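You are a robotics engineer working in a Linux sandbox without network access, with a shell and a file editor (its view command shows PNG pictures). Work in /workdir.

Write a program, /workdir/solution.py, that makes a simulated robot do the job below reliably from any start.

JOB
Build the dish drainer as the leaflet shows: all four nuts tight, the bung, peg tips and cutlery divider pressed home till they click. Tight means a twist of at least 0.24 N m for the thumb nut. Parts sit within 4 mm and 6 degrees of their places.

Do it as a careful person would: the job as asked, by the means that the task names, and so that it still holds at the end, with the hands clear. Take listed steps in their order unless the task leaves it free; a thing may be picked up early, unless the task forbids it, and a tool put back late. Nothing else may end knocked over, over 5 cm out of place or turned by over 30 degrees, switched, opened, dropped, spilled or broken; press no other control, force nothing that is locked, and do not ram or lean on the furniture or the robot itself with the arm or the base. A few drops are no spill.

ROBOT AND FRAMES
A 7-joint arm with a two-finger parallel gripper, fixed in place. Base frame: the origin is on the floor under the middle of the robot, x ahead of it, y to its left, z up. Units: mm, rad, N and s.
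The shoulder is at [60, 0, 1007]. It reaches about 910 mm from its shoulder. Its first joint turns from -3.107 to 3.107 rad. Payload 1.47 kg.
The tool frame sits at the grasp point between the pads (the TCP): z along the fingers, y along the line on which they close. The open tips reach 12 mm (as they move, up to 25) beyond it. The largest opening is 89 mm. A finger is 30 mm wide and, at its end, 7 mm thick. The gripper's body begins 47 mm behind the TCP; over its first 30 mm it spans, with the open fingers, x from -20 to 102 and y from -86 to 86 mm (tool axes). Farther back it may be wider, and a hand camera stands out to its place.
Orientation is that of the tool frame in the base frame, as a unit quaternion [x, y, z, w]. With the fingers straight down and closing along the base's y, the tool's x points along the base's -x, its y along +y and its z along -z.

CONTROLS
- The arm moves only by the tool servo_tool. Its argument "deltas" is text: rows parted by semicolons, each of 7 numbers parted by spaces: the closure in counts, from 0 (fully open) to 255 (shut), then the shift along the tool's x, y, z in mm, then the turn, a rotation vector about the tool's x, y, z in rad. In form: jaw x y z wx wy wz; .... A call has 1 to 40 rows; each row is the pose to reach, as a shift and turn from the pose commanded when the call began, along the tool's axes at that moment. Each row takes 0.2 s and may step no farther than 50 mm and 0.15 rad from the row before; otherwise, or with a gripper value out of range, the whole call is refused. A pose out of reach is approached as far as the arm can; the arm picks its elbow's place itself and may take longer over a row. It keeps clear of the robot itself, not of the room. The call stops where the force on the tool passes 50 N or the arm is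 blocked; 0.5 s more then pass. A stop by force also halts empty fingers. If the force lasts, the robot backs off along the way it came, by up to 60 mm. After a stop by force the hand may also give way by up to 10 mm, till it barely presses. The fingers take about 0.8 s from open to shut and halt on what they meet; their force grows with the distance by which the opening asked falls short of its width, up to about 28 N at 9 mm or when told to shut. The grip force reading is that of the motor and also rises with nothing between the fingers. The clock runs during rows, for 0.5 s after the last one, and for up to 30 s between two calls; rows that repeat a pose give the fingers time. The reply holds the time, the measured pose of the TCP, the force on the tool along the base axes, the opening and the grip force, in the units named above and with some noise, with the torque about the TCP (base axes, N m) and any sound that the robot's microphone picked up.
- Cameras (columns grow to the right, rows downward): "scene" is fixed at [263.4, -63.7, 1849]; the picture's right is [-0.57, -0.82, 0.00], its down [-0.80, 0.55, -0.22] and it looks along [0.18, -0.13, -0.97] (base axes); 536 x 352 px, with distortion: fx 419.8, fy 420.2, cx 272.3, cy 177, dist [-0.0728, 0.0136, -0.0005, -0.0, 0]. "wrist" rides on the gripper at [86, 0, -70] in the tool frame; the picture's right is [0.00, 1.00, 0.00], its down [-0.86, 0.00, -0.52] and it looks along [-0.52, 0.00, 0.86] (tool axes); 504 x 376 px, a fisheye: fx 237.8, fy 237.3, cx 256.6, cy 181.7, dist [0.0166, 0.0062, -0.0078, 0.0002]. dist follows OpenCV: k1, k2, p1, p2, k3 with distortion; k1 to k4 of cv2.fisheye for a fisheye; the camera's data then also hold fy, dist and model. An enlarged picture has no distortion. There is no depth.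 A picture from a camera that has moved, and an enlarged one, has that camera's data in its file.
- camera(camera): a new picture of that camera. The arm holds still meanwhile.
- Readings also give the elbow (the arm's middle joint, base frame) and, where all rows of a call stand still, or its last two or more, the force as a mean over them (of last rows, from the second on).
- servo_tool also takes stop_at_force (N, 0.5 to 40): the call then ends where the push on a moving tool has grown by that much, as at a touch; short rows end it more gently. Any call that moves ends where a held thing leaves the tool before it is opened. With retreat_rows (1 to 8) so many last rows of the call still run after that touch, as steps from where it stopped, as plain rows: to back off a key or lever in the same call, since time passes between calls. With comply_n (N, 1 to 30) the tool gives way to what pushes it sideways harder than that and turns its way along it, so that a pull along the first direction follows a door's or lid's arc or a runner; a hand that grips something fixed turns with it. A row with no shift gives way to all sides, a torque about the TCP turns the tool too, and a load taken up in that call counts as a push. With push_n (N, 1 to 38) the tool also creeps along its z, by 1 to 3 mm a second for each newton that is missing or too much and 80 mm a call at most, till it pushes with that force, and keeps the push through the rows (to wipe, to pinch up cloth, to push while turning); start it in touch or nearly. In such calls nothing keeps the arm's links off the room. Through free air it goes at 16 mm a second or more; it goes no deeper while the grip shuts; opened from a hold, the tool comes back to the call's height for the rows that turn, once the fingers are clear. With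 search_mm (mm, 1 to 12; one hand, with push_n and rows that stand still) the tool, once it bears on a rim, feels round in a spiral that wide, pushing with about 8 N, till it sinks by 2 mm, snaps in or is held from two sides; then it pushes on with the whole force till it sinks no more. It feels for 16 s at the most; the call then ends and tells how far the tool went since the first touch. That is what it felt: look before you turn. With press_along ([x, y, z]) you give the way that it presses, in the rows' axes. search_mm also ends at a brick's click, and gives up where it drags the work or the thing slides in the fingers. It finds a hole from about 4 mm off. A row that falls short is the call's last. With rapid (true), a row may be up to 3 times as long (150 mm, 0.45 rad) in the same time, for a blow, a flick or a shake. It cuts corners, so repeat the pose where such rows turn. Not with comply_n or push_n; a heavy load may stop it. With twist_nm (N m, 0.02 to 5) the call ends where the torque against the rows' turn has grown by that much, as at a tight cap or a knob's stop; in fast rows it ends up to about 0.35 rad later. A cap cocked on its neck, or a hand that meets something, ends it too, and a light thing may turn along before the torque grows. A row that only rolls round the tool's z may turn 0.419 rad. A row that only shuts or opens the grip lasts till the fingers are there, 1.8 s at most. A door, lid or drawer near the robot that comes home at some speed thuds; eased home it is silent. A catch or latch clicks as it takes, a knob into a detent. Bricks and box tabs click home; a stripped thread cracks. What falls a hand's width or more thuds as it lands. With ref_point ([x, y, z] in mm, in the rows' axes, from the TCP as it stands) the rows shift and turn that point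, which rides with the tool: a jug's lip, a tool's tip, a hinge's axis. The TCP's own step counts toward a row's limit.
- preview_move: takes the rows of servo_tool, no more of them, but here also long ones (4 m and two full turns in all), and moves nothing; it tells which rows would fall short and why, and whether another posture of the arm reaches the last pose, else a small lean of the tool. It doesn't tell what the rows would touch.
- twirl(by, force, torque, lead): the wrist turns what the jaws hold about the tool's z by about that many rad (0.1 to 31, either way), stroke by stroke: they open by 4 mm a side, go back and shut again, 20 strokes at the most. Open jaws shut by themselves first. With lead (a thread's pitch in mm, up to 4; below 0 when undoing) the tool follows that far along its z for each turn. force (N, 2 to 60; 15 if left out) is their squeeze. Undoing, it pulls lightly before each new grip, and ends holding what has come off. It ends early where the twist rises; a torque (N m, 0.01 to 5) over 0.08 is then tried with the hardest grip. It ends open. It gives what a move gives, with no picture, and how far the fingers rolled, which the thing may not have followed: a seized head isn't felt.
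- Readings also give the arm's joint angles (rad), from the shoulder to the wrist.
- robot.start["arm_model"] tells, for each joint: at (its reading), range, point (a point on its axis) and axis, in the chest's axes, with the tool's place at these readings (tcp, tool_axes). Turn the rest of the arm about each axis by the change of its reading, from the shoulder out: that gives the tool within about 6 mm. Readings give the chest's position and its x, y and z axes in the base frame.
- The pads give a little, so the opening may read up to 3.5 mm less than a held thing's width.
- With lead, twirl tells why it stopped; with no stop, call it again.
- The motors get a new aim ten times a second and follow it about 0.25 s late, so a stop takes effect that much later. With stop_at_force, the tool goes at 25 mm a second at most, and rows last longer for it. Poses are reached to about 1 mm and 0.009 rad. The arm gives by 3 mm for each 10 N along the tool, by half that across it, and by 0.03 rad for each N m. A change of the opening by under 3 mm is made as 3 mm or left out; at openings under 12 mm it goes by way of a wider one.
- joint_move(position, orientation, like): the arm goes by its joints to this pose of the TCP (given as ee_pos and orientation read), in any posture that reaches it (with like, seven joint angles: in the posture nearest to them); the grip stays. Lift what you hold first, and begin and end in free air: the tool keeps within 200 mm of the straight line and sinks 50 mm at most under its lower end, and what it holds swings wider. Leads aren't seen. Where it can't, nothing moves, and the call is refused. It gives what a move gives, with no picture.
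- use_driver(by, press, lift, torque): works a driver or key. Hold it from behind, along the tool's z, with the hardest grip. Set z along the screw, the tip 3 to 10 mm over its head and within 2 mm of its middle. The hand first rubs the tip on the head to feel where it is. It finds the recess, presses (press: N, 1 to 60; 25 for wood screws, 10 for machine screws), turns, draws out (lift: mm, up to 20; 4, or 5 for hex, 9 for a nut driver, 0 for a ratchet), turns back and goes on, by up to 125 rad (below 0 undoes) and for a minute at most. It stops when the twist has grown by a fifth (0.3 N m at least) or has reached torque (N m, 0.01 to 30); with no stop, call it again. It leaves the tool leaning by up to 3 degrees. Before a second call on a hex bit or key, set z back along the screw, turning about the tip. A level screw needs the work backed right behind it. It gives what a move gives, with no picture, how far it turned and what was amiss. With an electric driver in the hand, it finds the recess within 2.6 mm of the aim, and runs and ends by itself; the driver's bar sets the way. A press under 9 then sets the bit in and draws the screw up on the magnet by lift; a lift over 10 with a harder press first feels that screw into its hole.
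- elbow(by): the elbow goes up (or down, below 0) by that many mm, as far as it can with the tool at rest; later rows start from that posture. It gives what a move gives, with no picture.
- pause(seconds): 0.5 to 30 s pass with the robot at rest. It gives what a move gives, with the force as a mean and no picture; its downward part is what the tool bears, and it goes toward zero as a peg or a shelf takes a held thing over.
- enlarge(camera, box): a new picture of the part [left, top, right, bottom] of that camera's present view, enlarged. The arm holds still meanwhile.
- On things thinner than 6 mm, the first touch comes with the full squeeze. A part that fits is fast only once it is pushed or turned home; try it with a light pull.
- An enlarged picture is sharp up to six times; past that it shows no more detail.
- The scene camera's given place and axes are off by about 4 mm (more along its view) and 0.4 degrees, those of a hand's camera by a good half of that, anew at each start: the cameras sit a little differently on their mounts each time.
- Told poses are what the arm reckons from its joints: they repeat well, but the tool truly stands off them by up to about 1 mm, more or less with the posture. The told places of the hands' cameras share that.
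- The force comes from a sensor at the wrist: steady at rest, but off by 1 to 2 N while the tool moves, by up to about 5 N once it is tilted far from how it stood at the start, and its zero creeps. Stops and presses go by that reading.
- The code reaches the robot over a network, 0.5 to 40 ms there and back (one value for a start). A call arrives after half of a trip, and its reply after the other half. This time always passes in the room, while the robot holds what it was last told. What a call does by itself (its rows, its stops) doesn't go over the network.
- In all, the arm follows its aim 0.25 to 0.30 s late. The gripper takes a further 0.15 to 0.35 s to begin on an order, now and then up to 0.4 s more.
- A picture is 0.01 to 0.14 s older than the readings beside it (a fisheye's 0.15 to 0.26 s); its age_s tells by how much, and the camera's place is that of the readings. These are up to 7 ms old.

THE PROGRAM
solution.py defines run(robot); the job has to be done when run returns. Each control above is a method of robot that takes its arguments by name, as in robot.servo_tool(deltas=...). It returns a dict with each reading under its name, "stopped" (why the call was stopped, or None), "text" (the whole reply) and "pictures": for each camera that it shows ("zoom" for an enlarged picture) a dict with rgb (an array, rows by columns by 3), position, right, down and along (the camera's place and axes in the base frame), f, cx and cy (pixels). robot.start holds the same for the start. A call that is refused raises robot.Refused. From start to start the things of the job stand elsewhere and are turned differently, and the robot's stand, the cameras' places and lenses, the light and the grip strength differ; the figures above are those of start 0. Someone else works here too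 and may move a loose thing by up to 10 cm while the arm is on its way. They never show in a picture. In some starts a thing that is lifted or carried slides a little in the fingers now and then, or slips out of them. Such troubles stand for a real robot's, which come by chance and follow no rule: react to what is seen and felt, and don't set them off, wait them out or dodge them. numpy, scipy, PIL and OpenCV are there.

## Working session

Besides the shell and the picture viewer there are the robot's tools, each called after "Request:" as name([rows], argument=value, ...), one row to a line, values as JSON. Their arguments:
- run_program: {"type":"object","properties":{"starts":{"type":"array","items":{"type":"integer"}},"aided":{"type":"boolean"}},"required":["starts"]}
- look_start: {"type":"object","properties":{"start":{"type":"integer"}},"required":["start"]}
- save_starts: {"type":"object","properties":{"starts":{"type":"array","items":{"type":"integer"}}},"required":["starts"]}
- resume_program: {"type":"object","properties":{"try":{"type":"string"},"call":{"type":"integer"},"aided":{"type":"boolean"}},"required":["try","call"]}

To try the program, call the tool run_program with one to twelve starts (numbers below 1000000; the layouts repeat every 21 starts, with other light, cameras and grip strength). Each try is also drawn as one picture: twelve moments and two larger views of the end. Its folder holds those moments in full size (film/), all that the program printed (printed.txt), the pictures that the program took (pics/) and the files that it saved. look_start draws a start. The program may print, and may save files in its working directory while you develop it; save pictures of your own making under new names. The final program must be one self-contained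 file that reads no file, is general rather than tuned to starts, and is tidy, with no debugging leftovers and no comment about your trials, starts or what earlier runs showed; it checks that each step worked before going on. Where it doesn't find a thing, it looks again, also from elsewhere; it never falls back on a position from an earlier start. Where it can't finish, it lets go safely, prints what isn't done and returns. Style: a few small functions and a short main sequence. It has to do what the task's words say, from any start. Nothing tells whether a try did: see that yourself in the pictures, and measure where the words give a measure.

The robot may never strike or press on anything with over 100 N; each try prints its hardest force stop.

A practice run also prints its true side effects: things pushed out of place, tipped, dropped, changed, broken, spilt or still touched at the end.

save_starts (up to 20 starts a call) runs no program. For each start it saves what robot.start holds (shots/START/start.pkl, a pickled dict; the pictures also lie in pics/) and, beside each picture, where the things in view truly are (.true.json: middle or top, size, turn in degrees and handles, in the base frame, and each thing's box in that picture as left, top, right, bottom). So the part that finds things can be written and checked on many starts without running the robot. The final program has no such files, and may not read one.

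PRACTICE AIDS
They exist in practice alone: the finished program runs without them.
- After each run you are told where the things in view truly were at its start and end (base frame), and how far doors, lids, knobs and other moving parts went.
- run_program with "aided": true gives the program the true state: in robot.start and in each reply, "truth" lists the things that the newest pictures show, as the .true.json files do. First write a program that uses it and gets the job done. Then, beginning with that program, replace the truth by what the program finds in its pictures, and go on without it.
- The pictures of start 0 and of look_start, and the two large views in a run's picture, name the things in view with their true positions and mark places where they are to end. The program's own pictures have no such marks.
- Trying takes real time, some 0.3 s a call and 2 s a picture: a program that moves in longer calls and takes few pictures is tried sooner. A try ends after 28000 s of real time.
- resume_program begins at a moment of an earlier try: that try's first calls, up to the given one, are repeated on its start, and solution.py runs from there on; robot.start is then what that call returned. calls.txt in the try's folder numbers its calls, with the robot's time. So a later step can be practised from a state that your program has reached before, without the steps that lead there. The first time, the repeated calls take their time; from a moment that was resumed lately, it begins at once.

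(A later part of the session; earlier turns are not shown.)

```bash
cd /workdir; cat src/a*.py src/b*.py src/c*.py
```

```text
"""Builds the dish drainer: bung, rails, nuts, hoops, pegs, peg tips, cup and divider."""
import copy
import itertools
import re
from dataclasses import dataclass

import cv2
import numpy as np
from numpy.linalg import inv
from scipy.optimize import least_squares
from scipy.spatial import cKDTree
from scipy.spatial.transform import Rotation

# ---------------------------------------------------------------- poses (4 x 4, mm and rad)

UP = np.array([0.0, 0.0, 1.0])
SAME = np.eye(4)


def first(entry):
    return entry[0]


def unit(v):
    return v / (np.linalg.norm(v, axis=-1, keepdims=True) + 1e-12)


def wrap(angle, period=2 * np.pi):
    return (angle + period / 2) % period - period / 2


def frame(axes, origin):
    pose = np.eye(4)
    pose[:3, :3], pose[:3, 3] = axes, origin
    return pose


def shift(x=0.0, y=0.0, z=0.0):
    return frame(np.eye(3), (x, y, z))


def turn(x=0.0, y=0.0, z=0.0):
    return frame(Rotation.from_rotvec([x, y, z]).as_matrix(), 0)


def from_twist(twist):
    return frame(Rotation.from_rotvec(twist[3:]).as_matrix(), twist[:3])


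def to_twist(pose):
    return np.r_[pose[:3, 3], Rotation.from_matrix(pose[:3, :3]).as_rotvec()]


def apply(pose, points):
    return np.asarray(points, float) @ pose[:3, :3].T + pose[:3, 3]


def heading(pose):
    return np.arctan2(pose[1, 0], pose[0, 0])


def lean(pose):
    return np.arccos(np.clip(pose[2, 2], -1, 1))


def apart(a, b):
    """Level distance between two poses."""
    return np.linalg.norm(a[:2, 3] - b[:2, 3])


def differ(a, b, distance, angle):
    twist = np.abs(to_twist(inv(a) @ b))
    return twist[:3].max() > distance or twist[3:].max() > angle


def upright(pose, height):
    """The pose stood up straight about its point at this height."""
    return shift(*apply(pose, (0, 0, height))) @ turn(z=heading(pose)) @ shift(z=-height)


def along(corners, step):
    """Evenly spaced points on a polyline, with their directions."""
    corners = np.asarray(corners, float)
    run = np.r_[0, np.cumsum(np.linalg.norm(np.diff(corners, axis=0), axis=1))]
    count = max(2, int(run[-1] / step))
    at = (np.arange(count) + 0.5) * run[-1] / count
    piece = np.clip(np.searchsorted(run, at) - 1, 0, len(corners) - 2)
    way = unit(corners[piece + 1] - corners[piece])
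    return corners[piece] + way * (at - run[piece])[:, None], way


def circle(radius, z, step, centre=(0, 0)):
    angle = np.linspace(0, 2 * np.pi, max(12, int(2 * np.pi * radius / step)), endpoint=False)
    c, s = np.cos(angle), np.sin(angle)
    return np.c_[centre[0] + radius * c, centre[1] + radius * s, 0 * c + z], np.c_[-s, c, 0 * c]


def joined(curves):
    return tuple(np.concatenate(part) for part in zip(*curves))


# ---------------------------------------------------------------- solids and their outlines

class Solid:
    """A body that lies within the box from low to high."""

    def hides(self, eye, points):
        """Which points it hides from the eye."""
        ray = unit(eye - points) + 1e-9
        a, b = (self.low - points) / ray, (self.high - points) / ray
        enter = np.maximum(np.minimum(a, b).max(1), 0.6)
        leave = np.minimum(np.maximum(a, b).min(1), np.linalg.norm(eye - points, axis=1))
        hidden = enter < leave
        if hidden.any():
            stages = enter[hidden, None] + (leave - enter)[hidden, None] * np.linspace(0, 1, 48) ** 1.5
            hidden[hidden] = self.inside(points[hidden, None] + ray[hidden, None] * stages[..., None]).any(1)
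        return hidden


class Turned(Solid):
    """A solid of revolution about z, from an anticlockwise outline of (radius, z) corners."""

    def __init__(self, *profile):
        self.profile = np.array(profile, float)
        side = unit(np.roll(self.profile, -1, axis=0) - self.profile)
        self.normals = np.c_[side[:, 1], -side[:, 0]]
        radius, top = self.profile.max(0)
        self.low, self.high = np.array([-radius, -radius, self.profile[:, 1].min()]), np.array([radius, radius, top])
        cells = np.round((self.profile - [0, self.low[2] - 1]) * 10).astype(np.int32)
        section = cv2.fillPoly(np.zeros(cells.max(0)[::-1] + 10, np.uint8), [cells], 1)
        self.section = cv2.erode(section, np.ones((5, 5), np.uint8)) > 0

    def inside(self, p):
        rows, cols = self.section.shape
        row = np.clip((p[..., 2] - self.low[2] + 1) * 10 + 0.5, 0, rows - 1).astype(int)
        col = np.clip(np.hypot(p[..., 0], p[..., 1]) * 10 + 0.5, 0, cols - 1).astype(int)
        return self.section[row, col]

    def cloud(self):
        rings = np.r_[self.profile, along(self.profile, 10)[0]]
        return np.vstack([circle(r, z, 6)[0] for r, z in rings])

    def outline(self, eye, step):
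        curves, out, azimuth = [], np.hypot(eye[0], eye[1]), np.arctan2(eye[1], eye[0])
        for i, (r, z) in enumerate(self.profile):
            before, after = self.normals[i - 1], self.normals[i]
            if r > 0:
                points, ways = circle(r, z, step)
                toward = points[:, :2] @ eye[:2] / r - r
                faces = [n[0] * toward + n[1] * (eye[2] - z) > 0 for n in (before, after)]
                sharp = before[0] * after[1] - before[1] * after[0] > 0.4
                keep = faces[0] | faces[1] if sharp else faces[0] ^ faces[1]
                curves.append((points[keep], ways[keep]))
            ends = np.array([(r, z), self.profile[(i + 1) % len(self.profile)]])
            graze = after[0] * r + after[1] * (z - eye[2])
            if after[0] > 0.1 and abs(graze) < after[0] * out:
                for angle in azimuth + np.array([-1, 1]) * np.arccos(graze / (after[0] * out)):
                    line = np.c_[np.outer(ends[:, 0], [np.cos(angle), np.sin(angle)]), ends[:, 1]]
                    curves.append(along(line, step))
        return joined(curves)


class Block(Solid):
    """A box between two corners, with upright bores of (x, radius) on its middle line."""

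    def __init__(self, a, b, bores=()):
        self.low, self.high, self.bores = np.minimum(a, b).astype(float), np.maximum(a, b).astype(float), bores

    def inside(self, p):
        return ((p > self.low + 0.2) & (p < self.high - 0.2)).all(-1)

    def distance(self, p):
        """How far points lie outside the box; below 0 inside."""
        beyond = np.maximum(self.low - p, p - self.high)
        return np.linalg.norm(np.maximum(beyond, 0), axis=1) + np.minimum(beyond.max(1), 0)

    def cloud(self):
        lines = [np.linspace(a, b, 2 + int((b - a) / 10)) for a, b in zip(self.low[:2], self.high[:2])]
        return np.stack(np.meshgrid(*lines, [self.low[2], self.high[2]]), -1).reshape(-1, 3)

    def outline(self, eye, step):
        corners = np.array(list(itertools.product(*zip(self.low, self.high))))
        edges = [along([a, b], step) for a, b in itertools.combinations(corners, 2) if np.count_nonzero(a != b) == 1]
        face = self.high[2] if eye[2] > self.low[2] else self.low[2]
        return joined(edges + [circle(r, face, step / 3, (x, 0)) for x, r in self.bores])


class Wire(Solid):
    """A round wire along a polyline."""

    def __init__(self, path, radius):
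        self.path, self.radius = np.array(path, float), radius
        self.low, self.high = self.path.min(0) - radius, self.path.max(0) + radius
        self.core = cKDTree(along(path, radius / 4)[0])

    def inside(self, p):
        return np.isfinite(self.core.query(p, distance_upper_bound=self.radius - 0.2)[0])

    def cloud(self):
        points = along(self.path, 8)[0]
        return np.vstack([points + self.radius * way for way in np.r_[np.eye(3), -np.eye(3)[:2]]])

    def outline(self, eye, step):
        points, ways = along(self.path, step)
        across = np.cross(ways, unit(points - eye))
        clear = np.linalg.norm(across, axis=1) > 0.1
        points, ways, across = points[clear], ways[clear], unit(across[clear]) * self.radius
        return joined([(points + across, ways), (points - across, ways)])


class Rim(Wire):
    """The rounded upper edge of a tray, anticlockwise; its far sides stand out against the blue table."""

    def hides(self, eye, points):
        return np.zeros(len(points), bool)

    def outline(self, eye, step):
        points, ways = along(self.path, 0.7 * step)
        far = (np.cross(ways, UP) * (points - eye)).sum(1) > 0
        return (points + self.radius * unit(np.cross(points - eye, ways)))[far], ways[far]


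class Shape:
    """Solids at their poses, with the spacing of their outlines' points."""

    def __init__(self, solids, step):
        self.solids = [entry if isinstance(entry, tuple) else (entry, SAME) for entry in solids]
        self.step = step
        self.cloud = np.vstack([apply(at, solid.cloud()) for solid, at in self.solids])

    def placed(self, pose):
        return [(solid, pose @ at) for solid, at in self.solids]

    def outline(self, eye):
        """The points of its edges as seen from eye, hidden ones too; their directions; which are on a rim."""
        curves = [(solid, at) + solid.outline(apply(inv(at), eye), self.step) for solid, at in self.solids]
        return joined([(apply(at, points), ways @ at[:3, :3].T, np.full(len(points), isinstance(solid, Rim)))
                       for solid, at, points, ways in curves])


# ---------------------------------------------------------------- pictures and fitting

TONES = np.float32([[1 / 3, 1 / 3, 1 / 3], [0.8, 0, -0.8], [-0.6, 1.2, -0.6]])  # brightness and two hues


class View:
    """A picture with its camera's pose, and the placed solids that block its sight."""

    def __init__(self, picture, pose, covers=()):
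        self.rgb, self.pose, self.eye, self.covers = picture["rgb"], pose, pose[:3, 3], list(covers)
        self.focal = np.array([picture["f"], picture.get("fy", picture["f"])])
        self.lens = np.r_[picture["dist"][::-1], 1] if picture.get("model") == "fisheye" else None
        self.centre = np.array([picture["cx"], picture["cy"]]) - (0 if self.lens is None else 0.5)
        self.size = np.array(self.rgb.shape[1::-1])
        self.cache = {}

    def behind(self, covers):
        view = copy.copy(self)
        view.covers = self.covers + list(covers)
        return view

    def reduced(self, factor):
        view = copy.copy(self)
        view.rgb = cv2.resize(self.rgb, None, fx=factor, fy=factor, interpolation=cv2.INTER_AREA)
        view.focal, view.centre = self.focal * factor, (self.centre + 0.5) * factor - 0.5
        view.size, view.cache = np.array(view.rgb.shape[1::-1]), {}
        return view

    def project(self, points):
        p = apply(inv(self.pose), points)
        out = np.hypot(p[..., :1], p[..., 1:2]) + 1e-9
        if self.lens is None:
            r = np.minimum(out / np.maximum(p[..., 2:], 1e-3), 50)
        else:
            angle = np.arctan2(out, p[..., 2:])
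            r = angle * np.polyval(self.lens, np.minimum(angle, 1.3) ** 2)
        return p[..., :2] / out * r * self.focal + self.centre

    def shows(self, points, margin=3):
        """Which points lie in the picture and are not covered."""
        points = np.atleast_2d(points)
        pixels = self.project(points)
        seen = ((pixels >= margin) & (pixels < self.size - 1 - margin)).all(1)
        if self.lens is not None:
            seen &= np.linalg.norm(pixels - self.centre, axis=1) < self.size[0] / 2 - 6
        for solid, at in self.covers:
            seen[seen] = ~solid.hides(apply(inv(at), self.eye), apply(inv(at), points[seen]))
        return seen

    def scale(self, point):
        """Pixels per mm at a point."""
        across = unit(np.cross(point - self.eye, self.pose[:3, 1]))
        return float(np.linalg.norm(self.project(point + across) - self.project(point)))

    def smooth(self, blur):
        if blur not in self.cache:
            self.cache[blur] = cv2.GaussianBlur(self.rgb.astype(np.float32), (0, 0), blur) + 12
        return self.cache[blur]

    def edges(self, blur):
        """Edge directions as doubled angles; length 1 at a clear edge, 0 where there is none."""
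        if ("edges", blur) not in self.cache:
            dy, dx = np.gradient(np.log(self.smooth(blur)) @ TONES.T * blur, axis=(0, 1))
            power = (dx * dx + dy * dy).sum(2)
            floor = 0.012 ** 2 + 2 * np.median(power)
            self.cache["edges", blur] = ((dx + 1j * dy) ** 2).sum(2) / (power + floor)
        return self.cache["edges", blur]


def told_pose(picture):
    axes = np.array([picture["right"], picture["down"], picture["along"]]).T
    return frame(Rotation.from_matrix(axes).as_matrix(), picture["position"])


def sample(image, pixels):
    pixels = pixels.astype(np.float32)
    return cv2.remap(image, pixels[..., 0], pixels[..., 1], cv2.INTER_LINEAR, borderMode=cv2.BORDER_REPLICATE)


def seen_outline(view, shape, pose):
    outline = shape.outline(apply(inv(pose), view.eye))
    seen = view.behind(shape.placed(pose)).shows(apply(pose, outline[0]))
    return [column[seen] for column in outline]


def drawn(view, pose, points, ways):
    """Where outline points fall in a picture, and the outline's normals there."""
    pixels = view.project(apply(pose, points))
    way = unit(view.project(apply(pose, points + 0.1 * ways)) - pixels)
    return pixels, np.c_[way[:, 1], -way[:, 0]]


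def agreement(view, pixels, normals, blur):
    """How well an outline lies on the picture's edges: 1 at best."""
    at = np.round(pixels).astype(int)
    inside = ((at >= 0) & (at < view.size)).all(-1)
    at = np.clip(at, 0, view.size - 1)
    doubled = (normals[:, 0] - 1j * normals[:, 1]) ** 2
    return ((view.edges(blur)[at[..., 1], at[..., 0]] * doubled).real * inside).mean(-1)


def match(views, shape, pose):
    """How well the shape at this pose agrees with the pictures: about 0.7 if it is there, 0 if not."""
    total, count = 0.0, 0
    for view in views:
        points, ways, _ = seen_outline(view, shape, pose)
        if len(points):
            total += len(points) * agreement(view, *drawn(view, pose, points, ways), 1.4)
            count += len(points)
    return total / max(count, 30)


def slide(view, shape, pose, reach, plane):
    """The best score and pose within reach (mm) of a pose, moving along the two rows of plane."""
    points, ways, _ = seen_outline(view, shape, pose)
    if len(points) < 12:
        return -1.0, pose
    thin = slice(None, None, 1 + len(points) // 400)
    pixels, normals = drawn(view, pose, points[thin], ways[thin])
    gain = np.array([view.project(apply(pose, points[thin]) + axis) - pixels for axis in plane])
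    scale = np.median(np.linalg.norm(gain, axis=2).max(0))
    pace = float(np.clip(np.round(reach * scale / 20), 1, 4))
    count = np.ceil(reach * scale / pace)
    line = np.arange(-count, count + 1) * pace / scale
    moves = np.stack(np.meshgrid(line, line), -1).reshape(-1, 2)
    moves = moves[np.linalg.norm(moves, axis=1) <= reach]
    scores = agreement(view, pixels + np.tensordot(moves, gain, 1), normals, 1.0 + 0.5 * pace)
    return scores.max(), shift(*(moves[scores.argmax()] @ plane)) @ pose


def nearest_edges(view, pixels, normals, rim, span):
    """For each outline pixel: how far along its normal an edge lies, and how clear it is (0 to 1)."""
    line = np.arange(-span - 1, span + 1.01, 0.5)
    colours = sample(view.smooth(1.0), pixels[:, None] + normals[:, None] * line[:, None])
    tones = colours / colours.mean(1, keepdims=True) @ TONES.T
    change = tones[:, 2:] - tones[:, :-2]
    reddening = colours[:, 2:] - colours[:, :-2]
    reddening = (reddening[..., 0] - 0.75 * reddening[..., 2]) / colours.mean((1, 2))[:, None]
    slope = np.where(rim[:, None], np.maximum(reddening - 0.03, 0), np.linalg.norm(change, axis=2))
    left, mid, right = slope[:, :-2], slope[:, 1:-1], slope[:, 2:]
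    clear = mid ** 2 / (mid ** 2 + 0.025 ** 2) * ((mid >= left) & (mid > right))
    best = np.arange(len(mid)), (clear * np.exp(-(line[2:-2] / span) ** 2)).argmax(1)
    bend = np.minimum((left - 2 * mid + right)[best], -1e-6)
    return line[2:-2][best[1]] + np.clip(0.25 * (left - right)[best] / bend, -0.25, 0.25), clear[best]


def refine(views, shape, pose, expected, spread, about, spans=(8, 6, 5, 4, 3, 2.5, 2, 2)):
    """Pulls a pose onto the pictures' edges. It may differ from `expected` by about `spread`
    (three shifts and three turns, in the frame `about`)."""
    spread = np.maximum(spread, 1e-5)
    twist = to_twist(inv(about) @ pose @ inv(expected) @ about)
    for k, span in enumerate(spans):
        if k % 3 == 0:
            outlines = [[view] + seen_outline(view, shape, pose) for view in views]
        rows, gaps, weights = [], [], []
        for view, points, ways, rim in outlines:
            if len(points) < 6:
                continue
            pixels, normals = drawn(view, pose, points, ways)
            gap, clear = nearest_edges(view, pixels, normals, rim, span)
            places = apply(pose, points)
            gain = np.stack([((view.project(places + 0.1 * axis) - pixels) * normals).sum(1) * 10
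                             for axis in about[:3, :3].T], 1)
            rows.append(np.c_[gain, np.cross(apply(inv(about), places) - twist[:3], gain)])
            gaps.append(gap)
            weights.append(clear * np.where(rim, 3, 1))
        if not rows:
            break
        rows, gaps, weights = np.vstack(rows), np.concatenate(gaps), np.concatenate(weights)
        weights *= 60 / max(len(gaps), 60)
        step = np.zeros(6)
        for _ in range(4):
            weight = weights / (1 + ((gaps - rows @ step) / (0.35 * span)) ** 2)
            step = np.linalg.solve(rows.T @ (rows * weight[:, None]) + np.diag(spread ** -2.0),
                                   rows.T @ (gaps * weight) - twist / spread ** 2)
        twist = twist + step
        pose = about @ from_twist(twist) @ inv(about) @ expected
    return pose


def fit(views, shape, expected, spread, reach, about=None, guesses=None, plane=np.eye(3)[:2]):
    """The score and pose of a shape near where it is expected: each guess is slid over the first
    picture, and the best are refined on all."""
    about = expected if about is None else about
    slid = [slide(views[0], shape, guess, reach, plane) for guess in guesses or [expected]]
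    slid.sort(key=first, reverse=True)
    poses = [refine(views, shape, pose, expected, spread, about) for _, pose in slid[:2]]
    return max(((match(views, shape, pose), pose) for pose in poses), key=first)


# ---------------------------------------------------------------- the kit (z from each thing's underside)

@dataclass(eq=False)
class Kind:
    name: str
    shape: Shape
    marks: list  # (tone, points, weight): where its colour is to be seen, and where not
    period: float = 0.0  # the turn after which it looks the same; 0 if it is round
    width: float = 0.0  # where it is gripped
    tips: float = 0.0  # the height of the fingertips on it
    grip: float = 0.0  # the height at which the pads bear on it

    @property
    def tone(self):
        return self.marks[0][0]

    @property
    def top(self):
        return self.shape.cloud[:, 2].max()

    @property
    def long(self):
        return self.period == np.pi

    def resting(self, pose, level):
        """The pose, raised or lowered until the thing touches a level."""
        return shift(z=level - apply(pose, self.shape.cloud)[:, 2].min()) @ pose


def rounded(x, y, radius, z):
    """A rectangle with round corners, from its half sides."""
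    angle = (np.linspace(0, 1, 7) + np.arange(4)[:, None]).ravel() * np.pi / 2
    corner = np.repeat([(1, 1), (-1, 1), (-1, -1), (1, -1)], 7, axis=0) * (x - radius, y - radius)
    path = np.c_[corner + radius * np.c_[np.cos(angle), np.sin(angle)], 0 * angle + z]
    return np.r_[path, path[:1]]


def patch(tone, z, inner, outer):
    """Marks for a colour that is seen on one loop (half sides and corner radius) and not on a wider one."""
    return [(tone, along(rounded(*loop, z), 4)[0], weight) for loop, weight in ((inner, 1.0), (outer, -1.0))]


def strip(tone, left, right, y, z, weight):
    return tone, along([(left, y, z), (right, y, z)], 4)[0], weight


def tube(bore, mouth, outer, top):
    return Turned((bore, FLOOR), (outer, FLOOR), (outer, top), (mouth, top), (bore, top - mouth + bore))


def hoop_shape():
    bend = np.linspace(0, np.pi / 2, 8)
    corner = np.c_[23 + 22 * np.cos(bend), 0 * bend, 73 + 22 * np.sin(bend)]
    wire = Wire(np.r_[[(45, 0, 14)], corner, [(19, 0, 95)]], 2.9)
    foot = Turned((0, 0), (2.5, 0), (3.5, 1), (3.5, 14), (0, 14))
    sleeve = Turned((0, -19), (4.6, -19), (6.1, -17), (6.1, 17), (4.6, 19), (0, 19))
    return Shape([wire, (wire, turn(z=np.pi)), (foot, shift(45)), (foot, shift(-45)),
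                  (sleeve, shift(z=95) @ turn(y=np.pi / 2))], 1.5)


FLOOR = 13.0
STUDS = [(x, y) for y in (12, -78) for x in (-120, 120)]
SOCKETS = [(x, 75) for x in (-118, -46, 26)]
RING, DRAIN = (106, 75), (18, -33)
HOLES = (-72, -36, 0, 36, 72)
STUD = Turned((0, FLOOR), (4, FLOOR), (4, 39.5), (3, 42), (0, 42))
STUD_END = Turned((0, 0), (4, 0), (4, 8.5), (3, 11), (0, 11))
RING_TUBE, DRAIN_TUBE, SOCKET_TUBE = tube(29.3, 31.4, 33.5, 22), tube(8.7, 10.3, 15, 20), tube(7.3, 8.9, 13, 35)
BAR = Block((-21.4, -1.5, 2), (21.4, 1.5, 16))

BASE = Kind("base", Shape([Rim(rounded(153.2, 113.2, 14.7, 18.2), 1.8), (RING_TUBE, shift(*RING)),
                           (DRAIN_TUBE, shift(*DRAIN))] + [(STUD, shift(*at)) for at in STUDS]
                          + [(SOCKET_TUBE, shift(*at)) for at in SOCKETS], 1.5),
            patch("white", 18, (145, 105, 10), (165, 125, 20)), np.pi)
LEAFLET = Kind("leaflet", Shape([(Block((-210, 0, -1), (210, 300, 1)), turn(x=np.pi / 3))], 6),
               [strip("white", -200, 200, 0.58 * z, z, 0.3) for z in (12, 80, 150)]
               + [strip("table", -200, 200, -10, 0, 0.5), strip("table", -200, 200, 46, 80, -0.5)]
               + [strip("white", x, x + 20, 0.58 * z, z, -0.15) for x in (-240, 220) for z in (12, 80)], 2 * np.pi)
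HOLDER = Kind("holder", Shape([Block((-95, -95, 0), (95, 95, 20))], 3),
              patch("brown", 20, (87, 87, 4), (106, 106, 4)), np.pi / 2)
BUNG = Kind("bung", Shape([Turned((0, 0), (7.25, 0), (8.5, 1.5), (8.5, 6), (13, 6), (13, 9), (6, 9), (7.5, 24), (6, 26),
                                  (0, 26))], 0.8),
            patch("black", 12, (7, 7, 7), (23, 23, 23)), width=15, tips=10, grip=20)
RAIL = Kind("rail", Shape([Block((-135, -12, 0), (135, 12, 18), [(x, 4) for x in HOLES + (-120, 120)])], 3),
            patch("bamboo", 16, (128, 7, 2), (146, 22, 2)), np.pi, width=24, tips=3.5, grip=11)
NUT = Kind("nut", Shape([Turned((4.2, 0), (8.8, 0), (8.8, 4.2), (12.85, 4.2), (12.85, 16.1), (4.2, 16.1))], 0.8),
           patch("amber", 14, (8.5, 8.5, 8.5), (22, 22, 22)), width=25.7, tips=3.5, grip=11.5)
HOOP = Kind("hoop", hoop_shape(), [strip("teal", -15, 15, 0, 95, 1)], np.pi, width=12.2, tips=72, grip=95)
PEG = Kind("peg", Shape([Turned((0, 0), (6, 0), (7, 1), (7, 105), (5, 105), (5, 113.5), (3.7, 115), (0, 115))], 1),
           patch("bamboo", 110, (3, 3, 3), (15, 15, 15)), width=14, tips=78, grip=86)
TIP = Kind("tip", Shape([Turned((0, 10), (5, 10), (5, 0), (10.4, 0), (10.4, 10.5), (9.4, 16.8), (5.5, 20.9),
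                                (0, 20.9))], 0.8),
           patch("teal", 12, (6, 6, 6), (21, 21, 21)), width=21, tips=2.5, grip=10.5)
CUP = Kind("cup", Shape([Turned((0, 0), (28.3, 0), (28.3, 100), (25.7, 100), (25.7, 3), (0, 3))], 2),
           patch("teal", 98, (25, 25, 25), (38, 38, 38)) + [("teal", circle(22, 4, 4)[0], 0.3)],
           width=56.6, tips=68, grip=76)
DIVIDER = Kind("divider", Shape([Turned((21.4, 0), (24.5, 0), (24.5, 6.7), (29, 6.7), (29, 16.8), (21.4, 16.8)),
                                 BAR, (BAR, turn(z=np.pi / 2))], 1.5),
               patch("white", 15, (25, 25, 25), (39, 39, 39)), np.pi / 2, width=58, tips=7, grip=12)

LOOSE = (RAIL, CUP, DIVIDER, NUT, BUNG, TIP)  # what lies on the table, the largest first
SLOTS = [(HOOP, shift(x, -25, 4) @ turn(z=np.pi / 2)) for x in HOLES] + [(PEG, shift(x, 75, 4)) for x in (-60, 0, 60)]


@dataclass(eq=False)
class Step:
    kind: Kind
    seat: np.ndarray  # in the base's frame
    host: Shape  # what the part goes onto, in the seat's frame
    entry: float  # the height over the seat at which it can first meet its host
    entered: float  # below this height it has found its way in


def host(solids, z, step=0.8):
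    return Shape([(solid, shift(z=z) @ at) for solid, at in Shape(solids, step).solids], step)


RAIL_PAIR = [(Block((-135, -12, 0), (135, 12, 18), [(0, 4)]), shift(x) @ turn(z=np.pi / 2)) for x in (-45, 45)]
PLAN = ([Step(BUNG, shift(*DRAIN, 14), host([DRAIN_TUBE], -14), 6, 4.5)]
        + [Step(RAIL, shift(0, y, FLOOR), None, 29, 4) for y in (12, -78)]
        + [Step(NUT, shift(*at, 31), host([STUD_END], 0), 11, 7) for at in STUDS]
        + [Step(HOOP, shift(x, -33, FLOOR) @ turn(z=np.pi / 2), host(RAIL_PAIR, 0, 2), 18, 4) for x in HOLES]
        + [Step(PEG, shift(*at, FLOOR), host([SOCKET_TUBE], -FLOOR), 22, 4) for at in SOCKETS]
        + [Step(TIP, shift(*at, 118), host(PEG.shape.solids, -105), 10, 8.5) for at in SOCKETS]
        + [Step(CUP, shift(*RING, FLOOR), host([RING_TUBE], -FLOOR, 1.5), 9, 3.5),
           Step(DIVIDER, shift(*RING, 106.3), host(CUP.shape.solids, -93.3, 1.5), 6.7, 4)])
CLICKING = (BUNG, TIP, DIVIDER)
```

```bash
cd /workdir; cat src/d*.py src/e*.py
```

```text
# ---------------------------------------------------------------- spotting things by their colours

# Log brightness, redness and greenness against the table's own.
PALETTE = {"table": (-0.1, 0.05, 0), "black": (-1.0, 0.5, 0), "amber": (-0.35, 1.75, 0.36), "white": (0.5, 0.58, 0.02),
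           "bamboo": (0.14, 1.1, 0.09), "brown": (-0.46, 1.23, 0.05), "teal": (-0.45, -0.4, 0.42)}
CELL = 4.0


def tones_of(view):
    """For each pixel, the number of its colour in the palette; one more for shade, -1 where the view is covered."""
    logs = np.log(cv2.GaussianBlur(view.rgb.astype(np.float32), (0, 0), 0.8) + 4)
    blue = np.where(logs.mean(2) > 3, logs[..., 2] - logs[..., 0], -1)
    relative = logs - np.median(logs[blue > np.percentile(blue, 92)], axis=0)
    colours = relative @ np.array([(1 / 3, 1 / 3, 1 / 3), (1, 0, -1), (-0.5, 1, -0.5)]).T
    tones = np.argmin([np.linalg.norm((colours - tone) * (0.6, 1, 2), axis=2) for tone in PALETTE.values()], axis=0)
    tones = tones.astype(np.int16)
    light = (40 * logs.mean(2)).astype(np.uint8)
    shaded = (tones == list(PALETTE).index("black")) & (light > cv2.medianBlur(light, 51) - 16.0)
    tones[shaded] = len(PALETTE)
    for solid, at in view.covers:
        cv2.fillConvexPoly(tones, cv2.convexHull(view.project(apply(at, solid.cloud())).astype(np.int32)), -1)
    rows, cols = np.indices(tones.shape)
    tones[np.hypot(cols - view.centre[0], rows - view.centre[1]) > view.size[0] / 2 - 6] = -1
    return tones


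class Survey:
    """The colours that some views show over a square of the table, height by height."""

    def __init__(self, views, middle, radius):
        self.views, self.tones, self.layers = views, [tones_of(view) for view in views], {}
        line = np.arange(-radius, radius + 1, CELL)
        self.cells = np.stack(np.broadcast_arrays(line[None], line[:, None], 0.0), -1) + middle
        self.table = cv2.erode(np.uint8(self.layer("table", 0) > 0.6), np.ones((4, 4), np.uint8))
        if self.table.any():
            cv2.fillConvexPoly(self.table, cv2.convexHull(cv2.findNonZero(self.table)), 1)

    def layer(self, tone, z):
        """The share of the views that show this colour at this height; steep views count most."""
        if (tone, z) not in self.layers:
            points = self.cells + z * UP
            seen = np.array([cv2.remap(tones, view.project(points).astype(np.float32), None, cv2.INTER_NEAREST,
                                       borderValue=-1) for view, tones in zip(self.views, self.tones)])
            weights = np.array([unit(view.eye - points)[..., 2] ** 6 for view in self.views]) * (seen >= 0)
            share = (weights * (seen == list(PALETTE).index(tone))).sum(0) / (weights.sum(0) + 1e-3)
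            self.layers[tone, z] = share.astype(np.float32)
        return self.layers[tone, z]

    def scores(self, marks, yaw):
        total = 0
        for tone, points, weight in marks:
            cells = np.round(apply(turn(z=yaw), points)[:, 1::-1] / CELL).astype(int)
            half = np.abs(cells).max()
            kernel = np.zeros((2 * half + 1, 2 * half + 1), np.float32)
            np.add.at(kernel, tuple((cells + half).T), weight / len(cells))
            total += cv2.filter2D(self.layer(tone, points[0, 2]), -1, kernel, borderType=cv2.BORDER_CONSTANT)
        return total

    def peaks(self, kind, count, yaws):
        """The poses that suit a kind's marks best, with their scores."""
        maps = np.array([cv2.GaussianBlur(self.scores(kind.marks, yaw), (0, 0), 0.7) for yaw in yaws])
        best, found = maps.max(0) * self.table, []
        while len(found) < count and best.max() > 0.3:
            row, col = np.unravel_index(best.argmax(), best.shape)
            pose = shift(*self.cells[row, col]) @ turn(z=yaws[maps[:, row, col].argmax()])
            found.append((best[row, col], pose))
            extent = np.abs(kind.shape.cloud[:, :2]).max(0)
            best[(np.abs(apply(inv(pose), self.cells)[..., :2]) < extent * 1.5).all(-1)] = 0
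        return found

    def patches(self, kind):
        """The middles of all patches of a kind's colour."""
        share = np.max([self.layer(kind.tone, z) for z in np.arange(8, kind.top + 20, 12)], axis=0) * self.table
        solid = cv2.erode(np.uint8(share > 0.7), np.ones((2, 2), np.uint8))
        middles = cv2.connectedComponentsWithStats(solid)[3][1:]
        return [shift(*self.cells[0, 0]) @ shift(*CELL * middle) for middle in middles]

    def find(self, kind, count=1, yaws=None):
        """Poses at which both the colours and the edges suit a kind, the best first."""
        if yaws is None:
            yaws = np.arange(0, kind.period, 0.075) if kind.shape.cloud[:, 0].max() > 50 else [0.0]
        found = []
        for colour, pose in self.peaks(kind, count + 2, yaws):
            views = sorted(self.views, key=lambda view: -view.shows(apply(pose, kind.shape.cloud[::5])).mean()
                           * view.scale(pose[:3, 3]))[:2]
            turns = {BASE: (0, np.pi), DIVIDER: np.arange(0, np.pi / 2, 0.2)}.get(kind, (0,))
            spread = (10, 10, 0, 0, 0, 0.1 * bool(kind.period))
            score, pose = max((fit(views, kind.shape, pose @ turn(z=yaw), spread, 10) for yaw in turns), key=first)
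            if score > 0.25 and score + colour > 0.85 and all(apart(pose, other) > 10 for _, other in found):
                found.append((score + colour, pose))
        return [pose for _, pose in sorted(found, key=first, reverse=True)[:count]]


# ---------------------------------------------------------------- the arm

SHOULDER = np.array([60.0, 0.0, 1007.0])
WIDEST = 88.8


class Trouble(Exception):
    """A step did not work."""


def tips_beyond(width):
    """How far the fingertips lie beyond the TCP at an opening."""
    return np.interp(width, [0, 14, 26, 61, 89], [24.5, 25, 25, 21, 12])


def hand_blocks(width):
    """The fingers, knuckles and palm in the tool frame."""
    tip, inner = tips_beyond(width), width / 2
    parts = [(15, 7, tip - 20, tip), (15, 12, tip - 50, tip - 20), (20, 42, -85, tip - 46)]
    return [Block((-x, side * inner, low), (x, side * (inner + thick), high))
            for side in (1, -1) for x, thick, low, high in parts] + [Block((-38, -65, -130), (38, 65, -62))]


CAMERA = Block((20, -18, -250), (108, 18, -60))


def downward(yaw, pitch=0.0, roll=0.0):
    """Fingers down, the camera's side toward yaw; a pitch leans the fingers toward that side."""
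    return turn(z=yaw) @ turn(x=np.pi) @ turn(y=pitch) @ turn(x=roll)


def bearing(point):
    return np.arctan2(point[1] - SHOULDER[1], point[0] - SHOULDER[0])


def to_polar(tool):
    """A tool pose as bearing, radius, height, the wrist's turn, and its lean."""
    azimuth, yaw = bearing(tool[:3, 3]), heading(tool)
    return np.r_[azimuth, apart(tool, shift(*SHOULDER)), tool[2, 3], wrap(azimuth - yaw),
                 to_twist(inv(downward(yaw)) @ tool)[3:]]


def from_polar(polar):
    azimuth, radius, z, wrist = polar[:4]
    place = shift(SHOULDER[0] + radius * np.cos(azimuth), SHOULDER[1] + radius * np.sin(azimuth), z)
    return place @ downward(azimuth - wrist) @ turn(*polar[4:])


def wrist_of(tool):
    """The arm's last two bends for a pose: behind the hand, and at the end of the forearm."""
    flange, axis = apply(tool, (0, 0, -247)), tool[:3, 2]
    inward = SHOULDER - flange
    return flange, flange + 76 * unit(inward - axis * (inward @ axis))


def stretch(tool):
    """The distance from shoulder to wrist that a pose needs; the arm has 140 to 650 mm."""
    return np.linalg.norm(wrist_of(tool)[1] - SHOULDER)


def within_reach(tool, limit=625):
    """The pose, drawn toward the robot as far as it takes to be reached."""
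    polar = to_polar(tool)
    while stretch(from_polar(polar)) > limit and polar[1] > 300:
        polar[1] -= 5
    return from_polar(polar)


def arc(start, goal, pace=45.0, wrist=0.0):
    """Poses from start to goal that swing round the robot and keep the wrist off its stop."""
    a, b = to_polar(start), to_polar(goal)
    a[3] = wrist + wrap(a[3] - wrist)
    change = b - a
    length = np.linalg.norm([change[0] * max(a[1], b[1]), change[1], change[2]])
    angle = np.linalg.norm(np.r_[change[0] - change[3], change[4:]])
    count = int(np.ceil(max(length / pace, angle / 0.125, 0.01)))
    return [from_polar(a + change * share) for share in np.arange(1, count + 1) / count]


def descent(height, goal):
    """Poses from a height straight down to a goal, as nearly over it as the arm reaches."""
    drop = height - goal[2, 3]
    return [within_reach(shift(z=z) @ goal, 640) for z in np.linspace(drop, 0, 2 + int(abs(drop) / 28))[1:-1]] + [goal]


class Arm:
    """The robot, with its latest readings and the place of its hand camera."""

    def __init__(self, robot):
        self.robot, self.now, self.jaw, self.still = robot, robot.start, 0, True
        self.lens = robot.start["pictures"]["wrist"]
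        self.told_mount = self.mount = inv(self.tool) @ told_pose(self.lens)
        self.sounds = []
        self.aim = self.tool  # the pose last commanded, which the tool only reaches to about 1 mm

    @property
    def tool(self):
        return frame(Rotation.from_quat(self.now["orientation"]).as_matrix(), self.now["ee_pos"])

    @property
    def width(self):
        return self.now["grip_width"]

    @property
    def fingertips(self):
        return self.tool @ shift(z=tips_beyond(self.width))

    @property
    def joints(self):
        return self.now["joint angles"]

    def call(self, name, **arguments):
        try:
            self.now = getattr(self.robot, name)(**arguments)
        except self.robot.Refused as reason:
            raise Trouble(f"{name} was refused: {reason}") from reason
        self.still = name == "pause"
        self.sounds += re.findall(r"heard: (\w+)", self.now["text"])
        astray = name != "servo_tool" and differ(self.aim, self.tool, 2, 0.015)
        if self.halted or astray or "push_n" in arguments:
            self.aim = self.tool
        elif self.still:
            self.aim = self.aim @ from_twist(0.3 * to_twist(inv(self.aim) @ self.tool))
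        return self.now

    @property
    def halted(self):
        return bool(self.now["stopped"]) or "out of reach" in self.now["text"]

    def rest(self):
        if not self.still:
            self.call("pause", seconds=0.5)

    def aim_jaw(self, width):
        self.jaw = int(np.clip(round((WIDEST - width) / 0.349), 0, 255)) if width else 255

    def rows(self, twists, **options):
        """Runs rows from the pose last commanded; False if the arm stopped or fell short."""
        deltas = ";".join(f"{self.jaw} " + " ".join(f"{value:.4f}" for value in twist) for twist in twists)
        self.aim = self.aim @ from_twist(twists[-1])
        self.call("servo_tool", deltas=deltas, **options)
        return not self.halted

    def follow(self, poses, **options):
        return all(self.rows([to_twist(inv(self.aim) @ pose) for pose in poses[i:i + 40]], **options)
                   for i in range(0, len(poses), 40))

    def move(self, goal, pace=40.0, **options):
        """Goes straight to a pose, by pace mm a row."""
        start = self.aim
        twist = to_twist(inv(start) @ goal)
        count = int(np.ceil(max(np.linalg.norm(twist[:3]) / pace, np.linalg.norm(twist[3:]) / 0.12, 0.01)))
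        return self.follow([start @ from_twist(twist * (i + 1) / count) for i in range(count)], **options)

    def settle(self, goal):
        """Goes to a pose and takes out what is left, in the steps of 1 mm and half a degree that the arm makes."""
        self.move(goal)
        off = np.round(goal[:2, 3] - self.tool[:2, 3])
        spin = np.radians(0.5 * np.round(np.degrees(wrap(heading(goal) - heading(self.tool))) / 0.5))
        if (off.any() or spin) and not self.halted:
            self.move(frame((turn(z=spin) @ goal)[:3, :3], goal[:3, 3] + np.r_[off, 0]))

    def lift(self, height, pace=40.0, **options):
        return self.move(shift(z=height) @ self.aim, pace, **options)

    def roll(self, angle, pace=0.41, lead=0.0, **options):
        """Turns the hand about its own axis, following a thread of this lead."""
        count = max(1, int(np.ceil(abs(angle) / pace)))
        twist = np.array([0, 0, lead * angle / (2 * np.pi), 0, 0, angle])
        return self.rows([twist * (i + 1) / count for i in range(count)], **options)

    def grip(self, width):
        self.aim_jaw(width)
        self.rows([np.zeros(6)])

    def view(self, picture):
        tool = self.tool
        error = tool @ self.mount @ inv(tool @ self.told_mount)
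        pose = frame(error[:3, :3] @ told_pose(picture)[:3, :3], (tool @ self.mount)[:3, 3])
        return View(picture, pose, [(block, tool) for block in hand_blocks(self.width)])

    def look(self):
        self.rest()
        return self.view(self.robot.camera(camera="wrist")["pictures"]["wrist"])

    def zoom(self, points, margin=8.0):
        """An enlarged picture of some points and of margin mm round them."""
        self.rest()
        whole = View(self.lens, self.tool @ self.mount)
        pixels = np.clip(whole.project(points), 0, whole.size)
        low, high = pixels.min(0), pixels.max(0)
        side = int(np.clip((high - low).max() + 2 * margin * whole.scale(points.mean(0)), 84, 300))
        corner = np.clip((low + high - side) / 2, 0, whole.size - side).astype(int)
        box = [int(value) for value in np.r_[corner, corner + side]]
        return self.view(self.robot.enlarge(camera="wrist", box=box)["pictures"]["zoom"])
```

```bash
cd /workdir; cat src/f*.py
```

```text
# ---------------------------------------------------------------- what stands on the table

SAFE = 125.0  # over this height nothing stands but the leaflet and the built pegs
COLUMN = np.vstack([circle(100, SHOULDER[2] + z, 15, SHOULDER[:2])[0] for z in range(-260, 100, 20)])


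@dataclass(eq=False)
class Thing:
    kind: Kind
    pose: np.ndarray
    fallen: bool = False  # it does not stand as it was laid out
    doubt: float = 0.0  # grows with each attempt to take it

    @property
    def cloud(self):
        return apply(self.pose, self.kind.shape.cloud)

    @property
    def solids(self):
        return self.kind.shape.placed(self.pose)

    def overlies(self, pose):
        """Whether a pose lies within its footprint."""
        footprint = cv2.convexHull(self.cloud[:, :2].astype(np.float32))
        return cv2.pointPolygonTest(footprint, tuple(float(value) for value in pose[:2, 3]), True) > -4


class Room:
    """The points that the arm must keep off, over a table at some level."""

    def __init__(self, points, level):
        self.tree, self.points, self.level = cKDTree(points), np.vstack([points, COLUMN]), level

    def gaps(self, tool, blocks):
        """How far (up to 30 mm) each block in the tool's frame, and lastly the forearm, is from the points."""
        middle = apply(tool, (0, 0, -60))
        near = apply(inv(tool), self.points[np.linalg.norm(self.points[:, :2] - middle[:2], axis=1) < 190])
        flange, wrist = wrist_of(tool)
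        links = np.r_[[apply(tool, (0, 0, -170)), flange],
                      wrist + np.outer((0, 70, 140, 210), unit(SHOULDER + 200 * UP - wrist))]
        forearm = min(self.tree.query(links)[0].min(), links[:, 2].min() - self.level) - 55
        return np.array([block.distance(near).min(initial=30) for block in blocks] + [min(forearm, 30)])

    def headroom(self, tool, blocks):
        """How far the lowest of some blocks in the tool's frame is over the table."""
        return tool[2, 3] - self.level + min(np.minimum(block.low * tool[2, :3], block.high * tool[2, :3]).sum()
                                             for block in blocks)

    def effort(self, tool, width):
        """How awkward a pose of the hand is; infinite if it cannot be taken."""
        polar, needed, blocks = to_polar(tool), stretch(tool), hand_blocks(width) + [CAMERA]
        if not 152 < needed < 646 or abs(polar[3]) > 2.6 or self.headroom(tool, blocks) < 1:
            return np.inf
        gaps = self.gaps(tool, blocks)
        if gaps.min() < 0.5:
            return np.inf
        crowding = (np.r_[1, 2, 6, 1, 2, 6, 10, 10, 20] / (gaps + 1)).sum()
        strain = max(needed - 605, 175 - needed, 0) / 20
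        return crowding + strain + 4 * np.linalg.norm(polar[4:]) + 0.15 * abs(polar[3])


class Bench:
    """The arm, and all that it knows to be on the table."""

    def __init__(self, robot):
        self.arm = Arm(robot)
        self.level = SHOULDER[2] - 270
        self.base = self.holder = self.leaflet = None
        self.loose, self.built = [], []  # built things have their poses in the base's frame
        self.held = None  # with its pose in the tool's frame
        self.places = []  # the parts that have been taken, as they stood
        self.lost = None  # where a missing part was last
        self.sweeps = itertools.cycle([(480, 380, 4), (640, 310, 6), (300, 310, 6)])  # radius, height, pictures
        self.bumps = []  # points at which the fingers met something unseen

    def things(self, *but):
        fitted = [Thing(part.kind, self.base.pose @ part.pose) for part in self.built if part not in but]
        return [thing for thing in [self.base, self.holder, self.leaflet] + self.loose + fitted
                if thing and thing not in but]

    def room(self, *but):
        return Room(np.vstack([thing.cloud for thing in self.things(*but)] + self.bumps + [SHOULDER]), self.level)

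    def carried(self):
        return [Thing(self.held.kind, self.arm.tool @ self.held.pose)] if self.held else []

    def covers(self, *but):
        """The solids that can stand between the camera and some things."""
        return [solid for thing in self.things(*but) + self.carried() for solid in thing.solids]

    def lacking(self, kind):
        """How many parts of a kind are not accounted for."""
        known = sum(thing.kind is kind for thing in self.things() + self.carried())
        return sum(step.kind is kind for step in PLAN) - known

    def check_hold(self):
        """If the held part is gone, it is to be looked for first under the hand."""
        if self.held and self.arm.width < self.held.kind.width - 6:
            kind, self.lost, self.held = self.held.kind, self.arm.tool @ self.held.pose, None
            self.loose += [Thing(kind, place.pose, doubt=-10) for place in self.places[-1:]
                           if apart(self.lost, place.pose) < 30]
            raise Trouble(f"the {kind.name} slipped out of the fingers")

    def travel(self, goal, width=None):
        """Takes the hand to a pose, as high as it must go to clear what is in its way."""
        arm, room = self.arm, self.room()
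        blocks = hand_blocks(arm.width if width is None else max(width, arm.width)) + [CAMERA]
        if self.held:
            blocks.append(Block(self.held.cloud.min(0), self.held.cloud.max(0)))
        start = arm.aim
        for height in np.arange(self.level + SAFE + 25, self.level + 460, 20):
            a, b = (within_reach(shift(z=max(height - pose[2, 3], 0)) @ pose, 635) for pose in (start, goal))
            across = arc(a, b, wrist=arm.joints[6])
            if all(room.headroom(pose, blocks) > SAFE - 2 and room.gaps(pose, blocks).min() > 24
                   for pose in [a] + across):
                break
        done = arm.move(a) if a[2, 3] > start[2, 3] + 1 else True
        if done:
            if width is not None:
                arm.aim_jaw(width)
            done = arm.follow(across + descent(b[2, 3], goal))
        if not done:
            arm.rest()
        self.check_hold()
        if not done and differ(goal, arm.tool, 4, 0.03):
            raise Trouble("the arm did not get to its goal")
        if 0.6 < abs(arm.joints[2]) < 1.5:
            arm.call("elbow", by=200)

    def unwind(self):
        """Brings the upper arm back in line with the hand, high over the table, if it has drifted round."""
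        arm = self.arm
        if abs(arm.joints[2]) > 0.8:
            azimuth, wrist = to_polar(arm.aim)[[0, 3]]
            self.travel(from_polar([azimuth, 460, self.level + 310, np.clip(wrist, -2, 2), 0, 0, 0]))
            arm.call("joint_move", position=arm.now["ee_pos"], orientation=arm.now["orientation"],
                     like=[azimuth, -0.07, 0, 1.88, 0, 1.33, float(np.clip(wrist, -2, 2))])


# ---------------------------------------------------------------- finding things

def overhead(bench, azimuth, radius, height):
    """A picture down on the table, with the TCP this high over it."""
    pitch = np.clip((radius - 260) / 400, 0, 0.5)
    pose = from_polar([azimuth, max(radius, 260), bench.level + height, 0, 0, pitch, 0])
    bench.travel(within_reach(pose), None if bench.held else WIDEST)
    return bench.arm.look()


def beside(bench, pose, side, height):
    azimuth, radius = to_polar(pose)[:2]
    return overhead(bench, azimuth + side / radius, radius - 0.37 * height, height)


def around(bench, pose):
    """Two pictures of a place, from either side of it."""
    return [beside(bench, pose, side, 300) for side in (-70, 70)]


def sweep(bench):
    """Pictures of the whole table, from other places each time."""
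    radius, height, count = next(bench.sweeps)
    azimuths = 0.15 + np.linspace(-0.175, 0.175, count) * (count + 2)
    order = 1 if bearing(bench.arm.tool[:3, 3]) < 0.15 else -1
    return [overhead(bench, azimuth, radius, height) for azimuth in azimuths[::order]]


def table_middle(bench):
    return np.r_[SHOULDER[:2] + (350, 0), bench.level]


def take_stock(bench, views, middle, radius):
    """Brings the parts on the table up to date with some views; gives those that were not in their places."""
    standing = [part for part in bench.loose if part.kind in LOOSE and not part.fallen]
    views = [view.behind(bench.covers(*standing)) for view in views]
    field, gone = Survey(views, np.r_[middle[:2], bench.level], radius), []
    for kind in LOOSE:
        known = [part for part in standing if part.kind is kind]
        shown = [part for part in known if np.abs(part.cloud - middle)[:, :2].max() < radius - 30
                 and any(view.behind(bench.covers(part)).shows(part.cloud, 15).mean() > 0.85 for view in views)]
        found = field.find(kind, len(known) + bench.lacking(kind) + 1) if shown or bench.lacking(kind) else []
        for part in known:
            same = [i for i, pose in enumerate(found) if apart(pose, part.pose) < 16]
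            if same:
                part.pose = found.pop(same[0])
            elif part in shown:
                bench.loose.remove(part)
                gone.append(part)
        larger = [part for part in bench.loose if part.kind in LOOSE[:LOOSE.index(kind)]]
        found = [pose for pose in found if not any(part.overlies(pose) for part in larger)]
        bench.loose += [Thing(kind, pose) for pose in found[:bench.lacking(kind)]]
    return gone


def survey(bench):
    """Finds the base, the leaflet, the holder and the loose parts."""
    views = []
    for _ in range(3):
        views += sweep(bench)
        whole = Survey(views, table_middle(bench), 800)
        bases, holders = whole.find(BASE), whole.find(HOLDER)
        if bases and holders:
            break
    else:
        raise Trouble("the base or the holder is not to be seen")
    bench.base = Thing(BASE, bases[0])
    facing = bearing(bases[0][:3, 3]) - np.pi / 2 + np.arange(-1, 1, 0.05)
    leaflets = Survey(views, bases[0][:3, 3], 480).find(LEAFLET, yaws=facing)
    bench.leaflet = Thing(LEAFLET, leaflets[0]) if leaflets else None
    turned = [holders[0] @ turn(z=k * np.pi / 2) for k in range(4)]
    bench.holder = Thing(HOLDER, max(turned, key=lambda pose: sum(
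        match(views, kind.shape, pose @ slot) for kind, slot in SLOTS)))
    bench.loose = [Thing(kind, bench.holder.pose @ slot) for kind, slot in SLOTS]
    take_stock(bench, views, table_middle(bench), 800)


def examine(bench, kind, spot):
    """The part that is near a spot, however it lies, from close looks on two sides; None if there is none."""
    middle = shift(z=kind.grip if kind is HOOP else kind.top / 2)
    size = np.linalg.norm(apply(inv(middle), kind.shape.cloud), axis=1).max()
    level = bench.level + (FLOOR if bench.base.overlies(spot) else HOLDER.top if bench.holder.overlies(spot) else 0)
    point, views = np.r_[spot[:2, 3], level + 10], []
    for side in (-55, 55):
        beside(bench, spot, side, 200)
        views.append(bench.arm.zoom(point[None], size + 30).behind(bench.covers()))
    small = [view.reduced(min(30 / (size * view.scale(point)), 1)) for view in views]
    tilts = np.arange(8 if kind.long else 13) * np.pi / 12
    guesses = [kind.resting(shift(*point) @ turn(z=yaw) @ turn(x=tilt) @ inv(middle), level)
               for tilt in tilts for yaw in np.arange(0, 2 * np.pi, 0.16 / max(np.sin(tilt), kind.long, 0.01))]
    slid = sorted((slide(small[0], kind.shape, guess, 30, np.eye(3)[:2]) for guess in guesses), key=first)
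    found = []
    for _, pose in slid[-24:]:
        pose = slide(small[1], kind.shape, pose, 25, np.outer((1, 0), unit(point - views[0].eye)))[1]
        for pictures in (small, views):
            pose = refine(pictures, kind.shape, pose, pose, (8, 8, 8, 0.2, 0.2, 0.2), pose @ middle)
        found.append((match(views, kind.shape, pose), pose))
    score, pose = max(found, key=first)
    twins = [part for part in bench.things() if part.kind is kind and apart(part.pose @ middle, pose @ middle) < 14]
    if score < 0.5 or twins:
        return None
    if lean(pose) > 0.2 or (kind in LOOSE and pose[2, 3] > bench.level + 5):
        return Thing(kind, pose, fallen=True)
    return Thing(kind, kind.resting(upright(pose, 0), bench.level) if kind in LOOSE else pose)


def search(bench, kind):
    """Looks for a missing part, standing or fallen: round where it was last, or else all over the table."""
    near, bench.lost = bench.lost, None
    views = sweep(bench) if near is None else around(bench, near)
    take_stock(bench, views, table_middle(bench), 800)
    if not bench.lacking(kind):
        return
    alike = [thing for thing in bench.things() if thing.kind.tone == kind.tone or thing is bench.leaflet]
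    covers = [(solid, at) for thing in alike for solid, at in thing.solids if not isinstance(solid, Wire)]
    spots = Survey([view.behind(covers) for view in views], table_middle(bench), 800).patches(kind)
    spots = [spot for spot in spots if not any(thing.overlies(spot) for thing in alike)]
    for spot in sorted(spots, key=lambda spot: apart(spot, bench.base.pose if near is None else near))[:5]:
        part = examine(bench, kind, spot)
        if part:
            return bench.loose.append(part)


def relocate(bench, fixture, pose):
    """Sets the base or the holder at a pose, level on the table, with what stands in it."""
    pose = shift(*pose[:2, 3], bench.level) @ turn(z=heading(pose))
    for part in bench.loose:
        if fixture is bench.holder and fixture.overlies(part.pose):
            part.pose = pose @ inv(fixture.pose) @ part.pose
    fixture.pose = pose


def sight_fixture(bench, fixture, view):
    """Corrects the pose of the base or the holder from a view; False if it is not there."""
    score, pose = fit([view.behind(bench.covers(fixture))], fixture.kind.shape, fixture.pose,
                      (8, 8, 2, 0.004, 0.004, 0.03), 10)
    if score > 0.45:
        relocate(bench, fixture, pose)
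    return score > 0.45


def refind(bench, fixture):
    """Finds the base or the holder after it has been moved."""
    views = [view.behind(solid for thing in bench.carried() for solid in thing.solids)
             for view in around(bench, fixture.pose)]
    for pose in Survey(views, fixture.pose[:3, 3], 320).find(fixture.kind):
        spin = wrap(heading(pose) - heading(fixture.pose), fixture.kind.period)
        relocate(bench, fixture, shift(*pose[:3, 3]) @ turn(z=heading(fixture.pose) + spin))
        return
    raise Trouble(f"the {fixture.kind.name} is not to be seen")


def calibrate(bench):
    """Finds how the camera sits on the hand, from views of the base on all sides and a touch on its floor."""
    arm, base = bench.arm, bench.base
    marks = BASE.shape.cloud[::25]
    sights = []
    bench.unwind()
    for wrist in (2.4, 0.8, -0.8, -2.4):
        polar = to_polar(base.pose @ shift(z=SAFE + 25) @ downward(0))
        bench.travel(from_polar(np.r_[polar[:3], wrist, 0, 0, 0]) @ shift(-35), 0)
        view = arm.look()
        score, pose = fit([view], BASE.shape, base.pose, (20, 20, 10, 0.02, 0.02, 0.1), 14)
        if score < 0.45:
            raise Trouble("the base is not where it was seen")
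        seen = marks[view.shows(apply(pose, marks))]
        sights.append((view, seen, view.project(apply(pose, seen))))

    def misfit(x):
        pose = shift(*x[:3]) @ base.pose @ turn(z=x[3])
        gaps = [view.project(apply(view.pose @ inv(from_twist(x[4:])) @ inv(view.pose) @ pose, seen)) - pixels
                for view, seen, pixels in sights]
        return np.r_[np.concatenate(gaps).ravel(), x[4:] / (3, 3, 3, 0.005, 0.005, 0.005)]

    x = least_squares(misfit, np.zeros(10)).x
    if np.std(misfit(x)) > 1:
        raise Trouble("the views of the base do not agree")
    base.pose = shift(*x[:3]) @ base.pose @ turn(z=x[3])
    spot = frame(arm.tool[:3, :3], apply(base.pose, (-50, -10, FLOOR + tips_beyond(0))))
    arm.move(shift(z=22) @ spot)
    if arm.move(shift(z=-22) @ spot, 1.5, stop_at_force=4):
        raise Trouble("the fingers did not meet the floor of the base")
    arm.rest()
    error = arm.tool[2, 3] - spot[2, 3]
    if abs(error) > 17:
        raise Trouble("the floor of the base is not where it was seen")
    arm.mount = shift(z=-error) @ arm.mount @ from_twist(x[4:])
    bench.level = base.pose[2, 3] + error
    rise = shift(z=bench.level - bench.holder.pose[2, 3])
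    for thing in bench.things(base):
        thing.pose = rise @ thing.pose
    base.pose[2, 3] = bench.level
```

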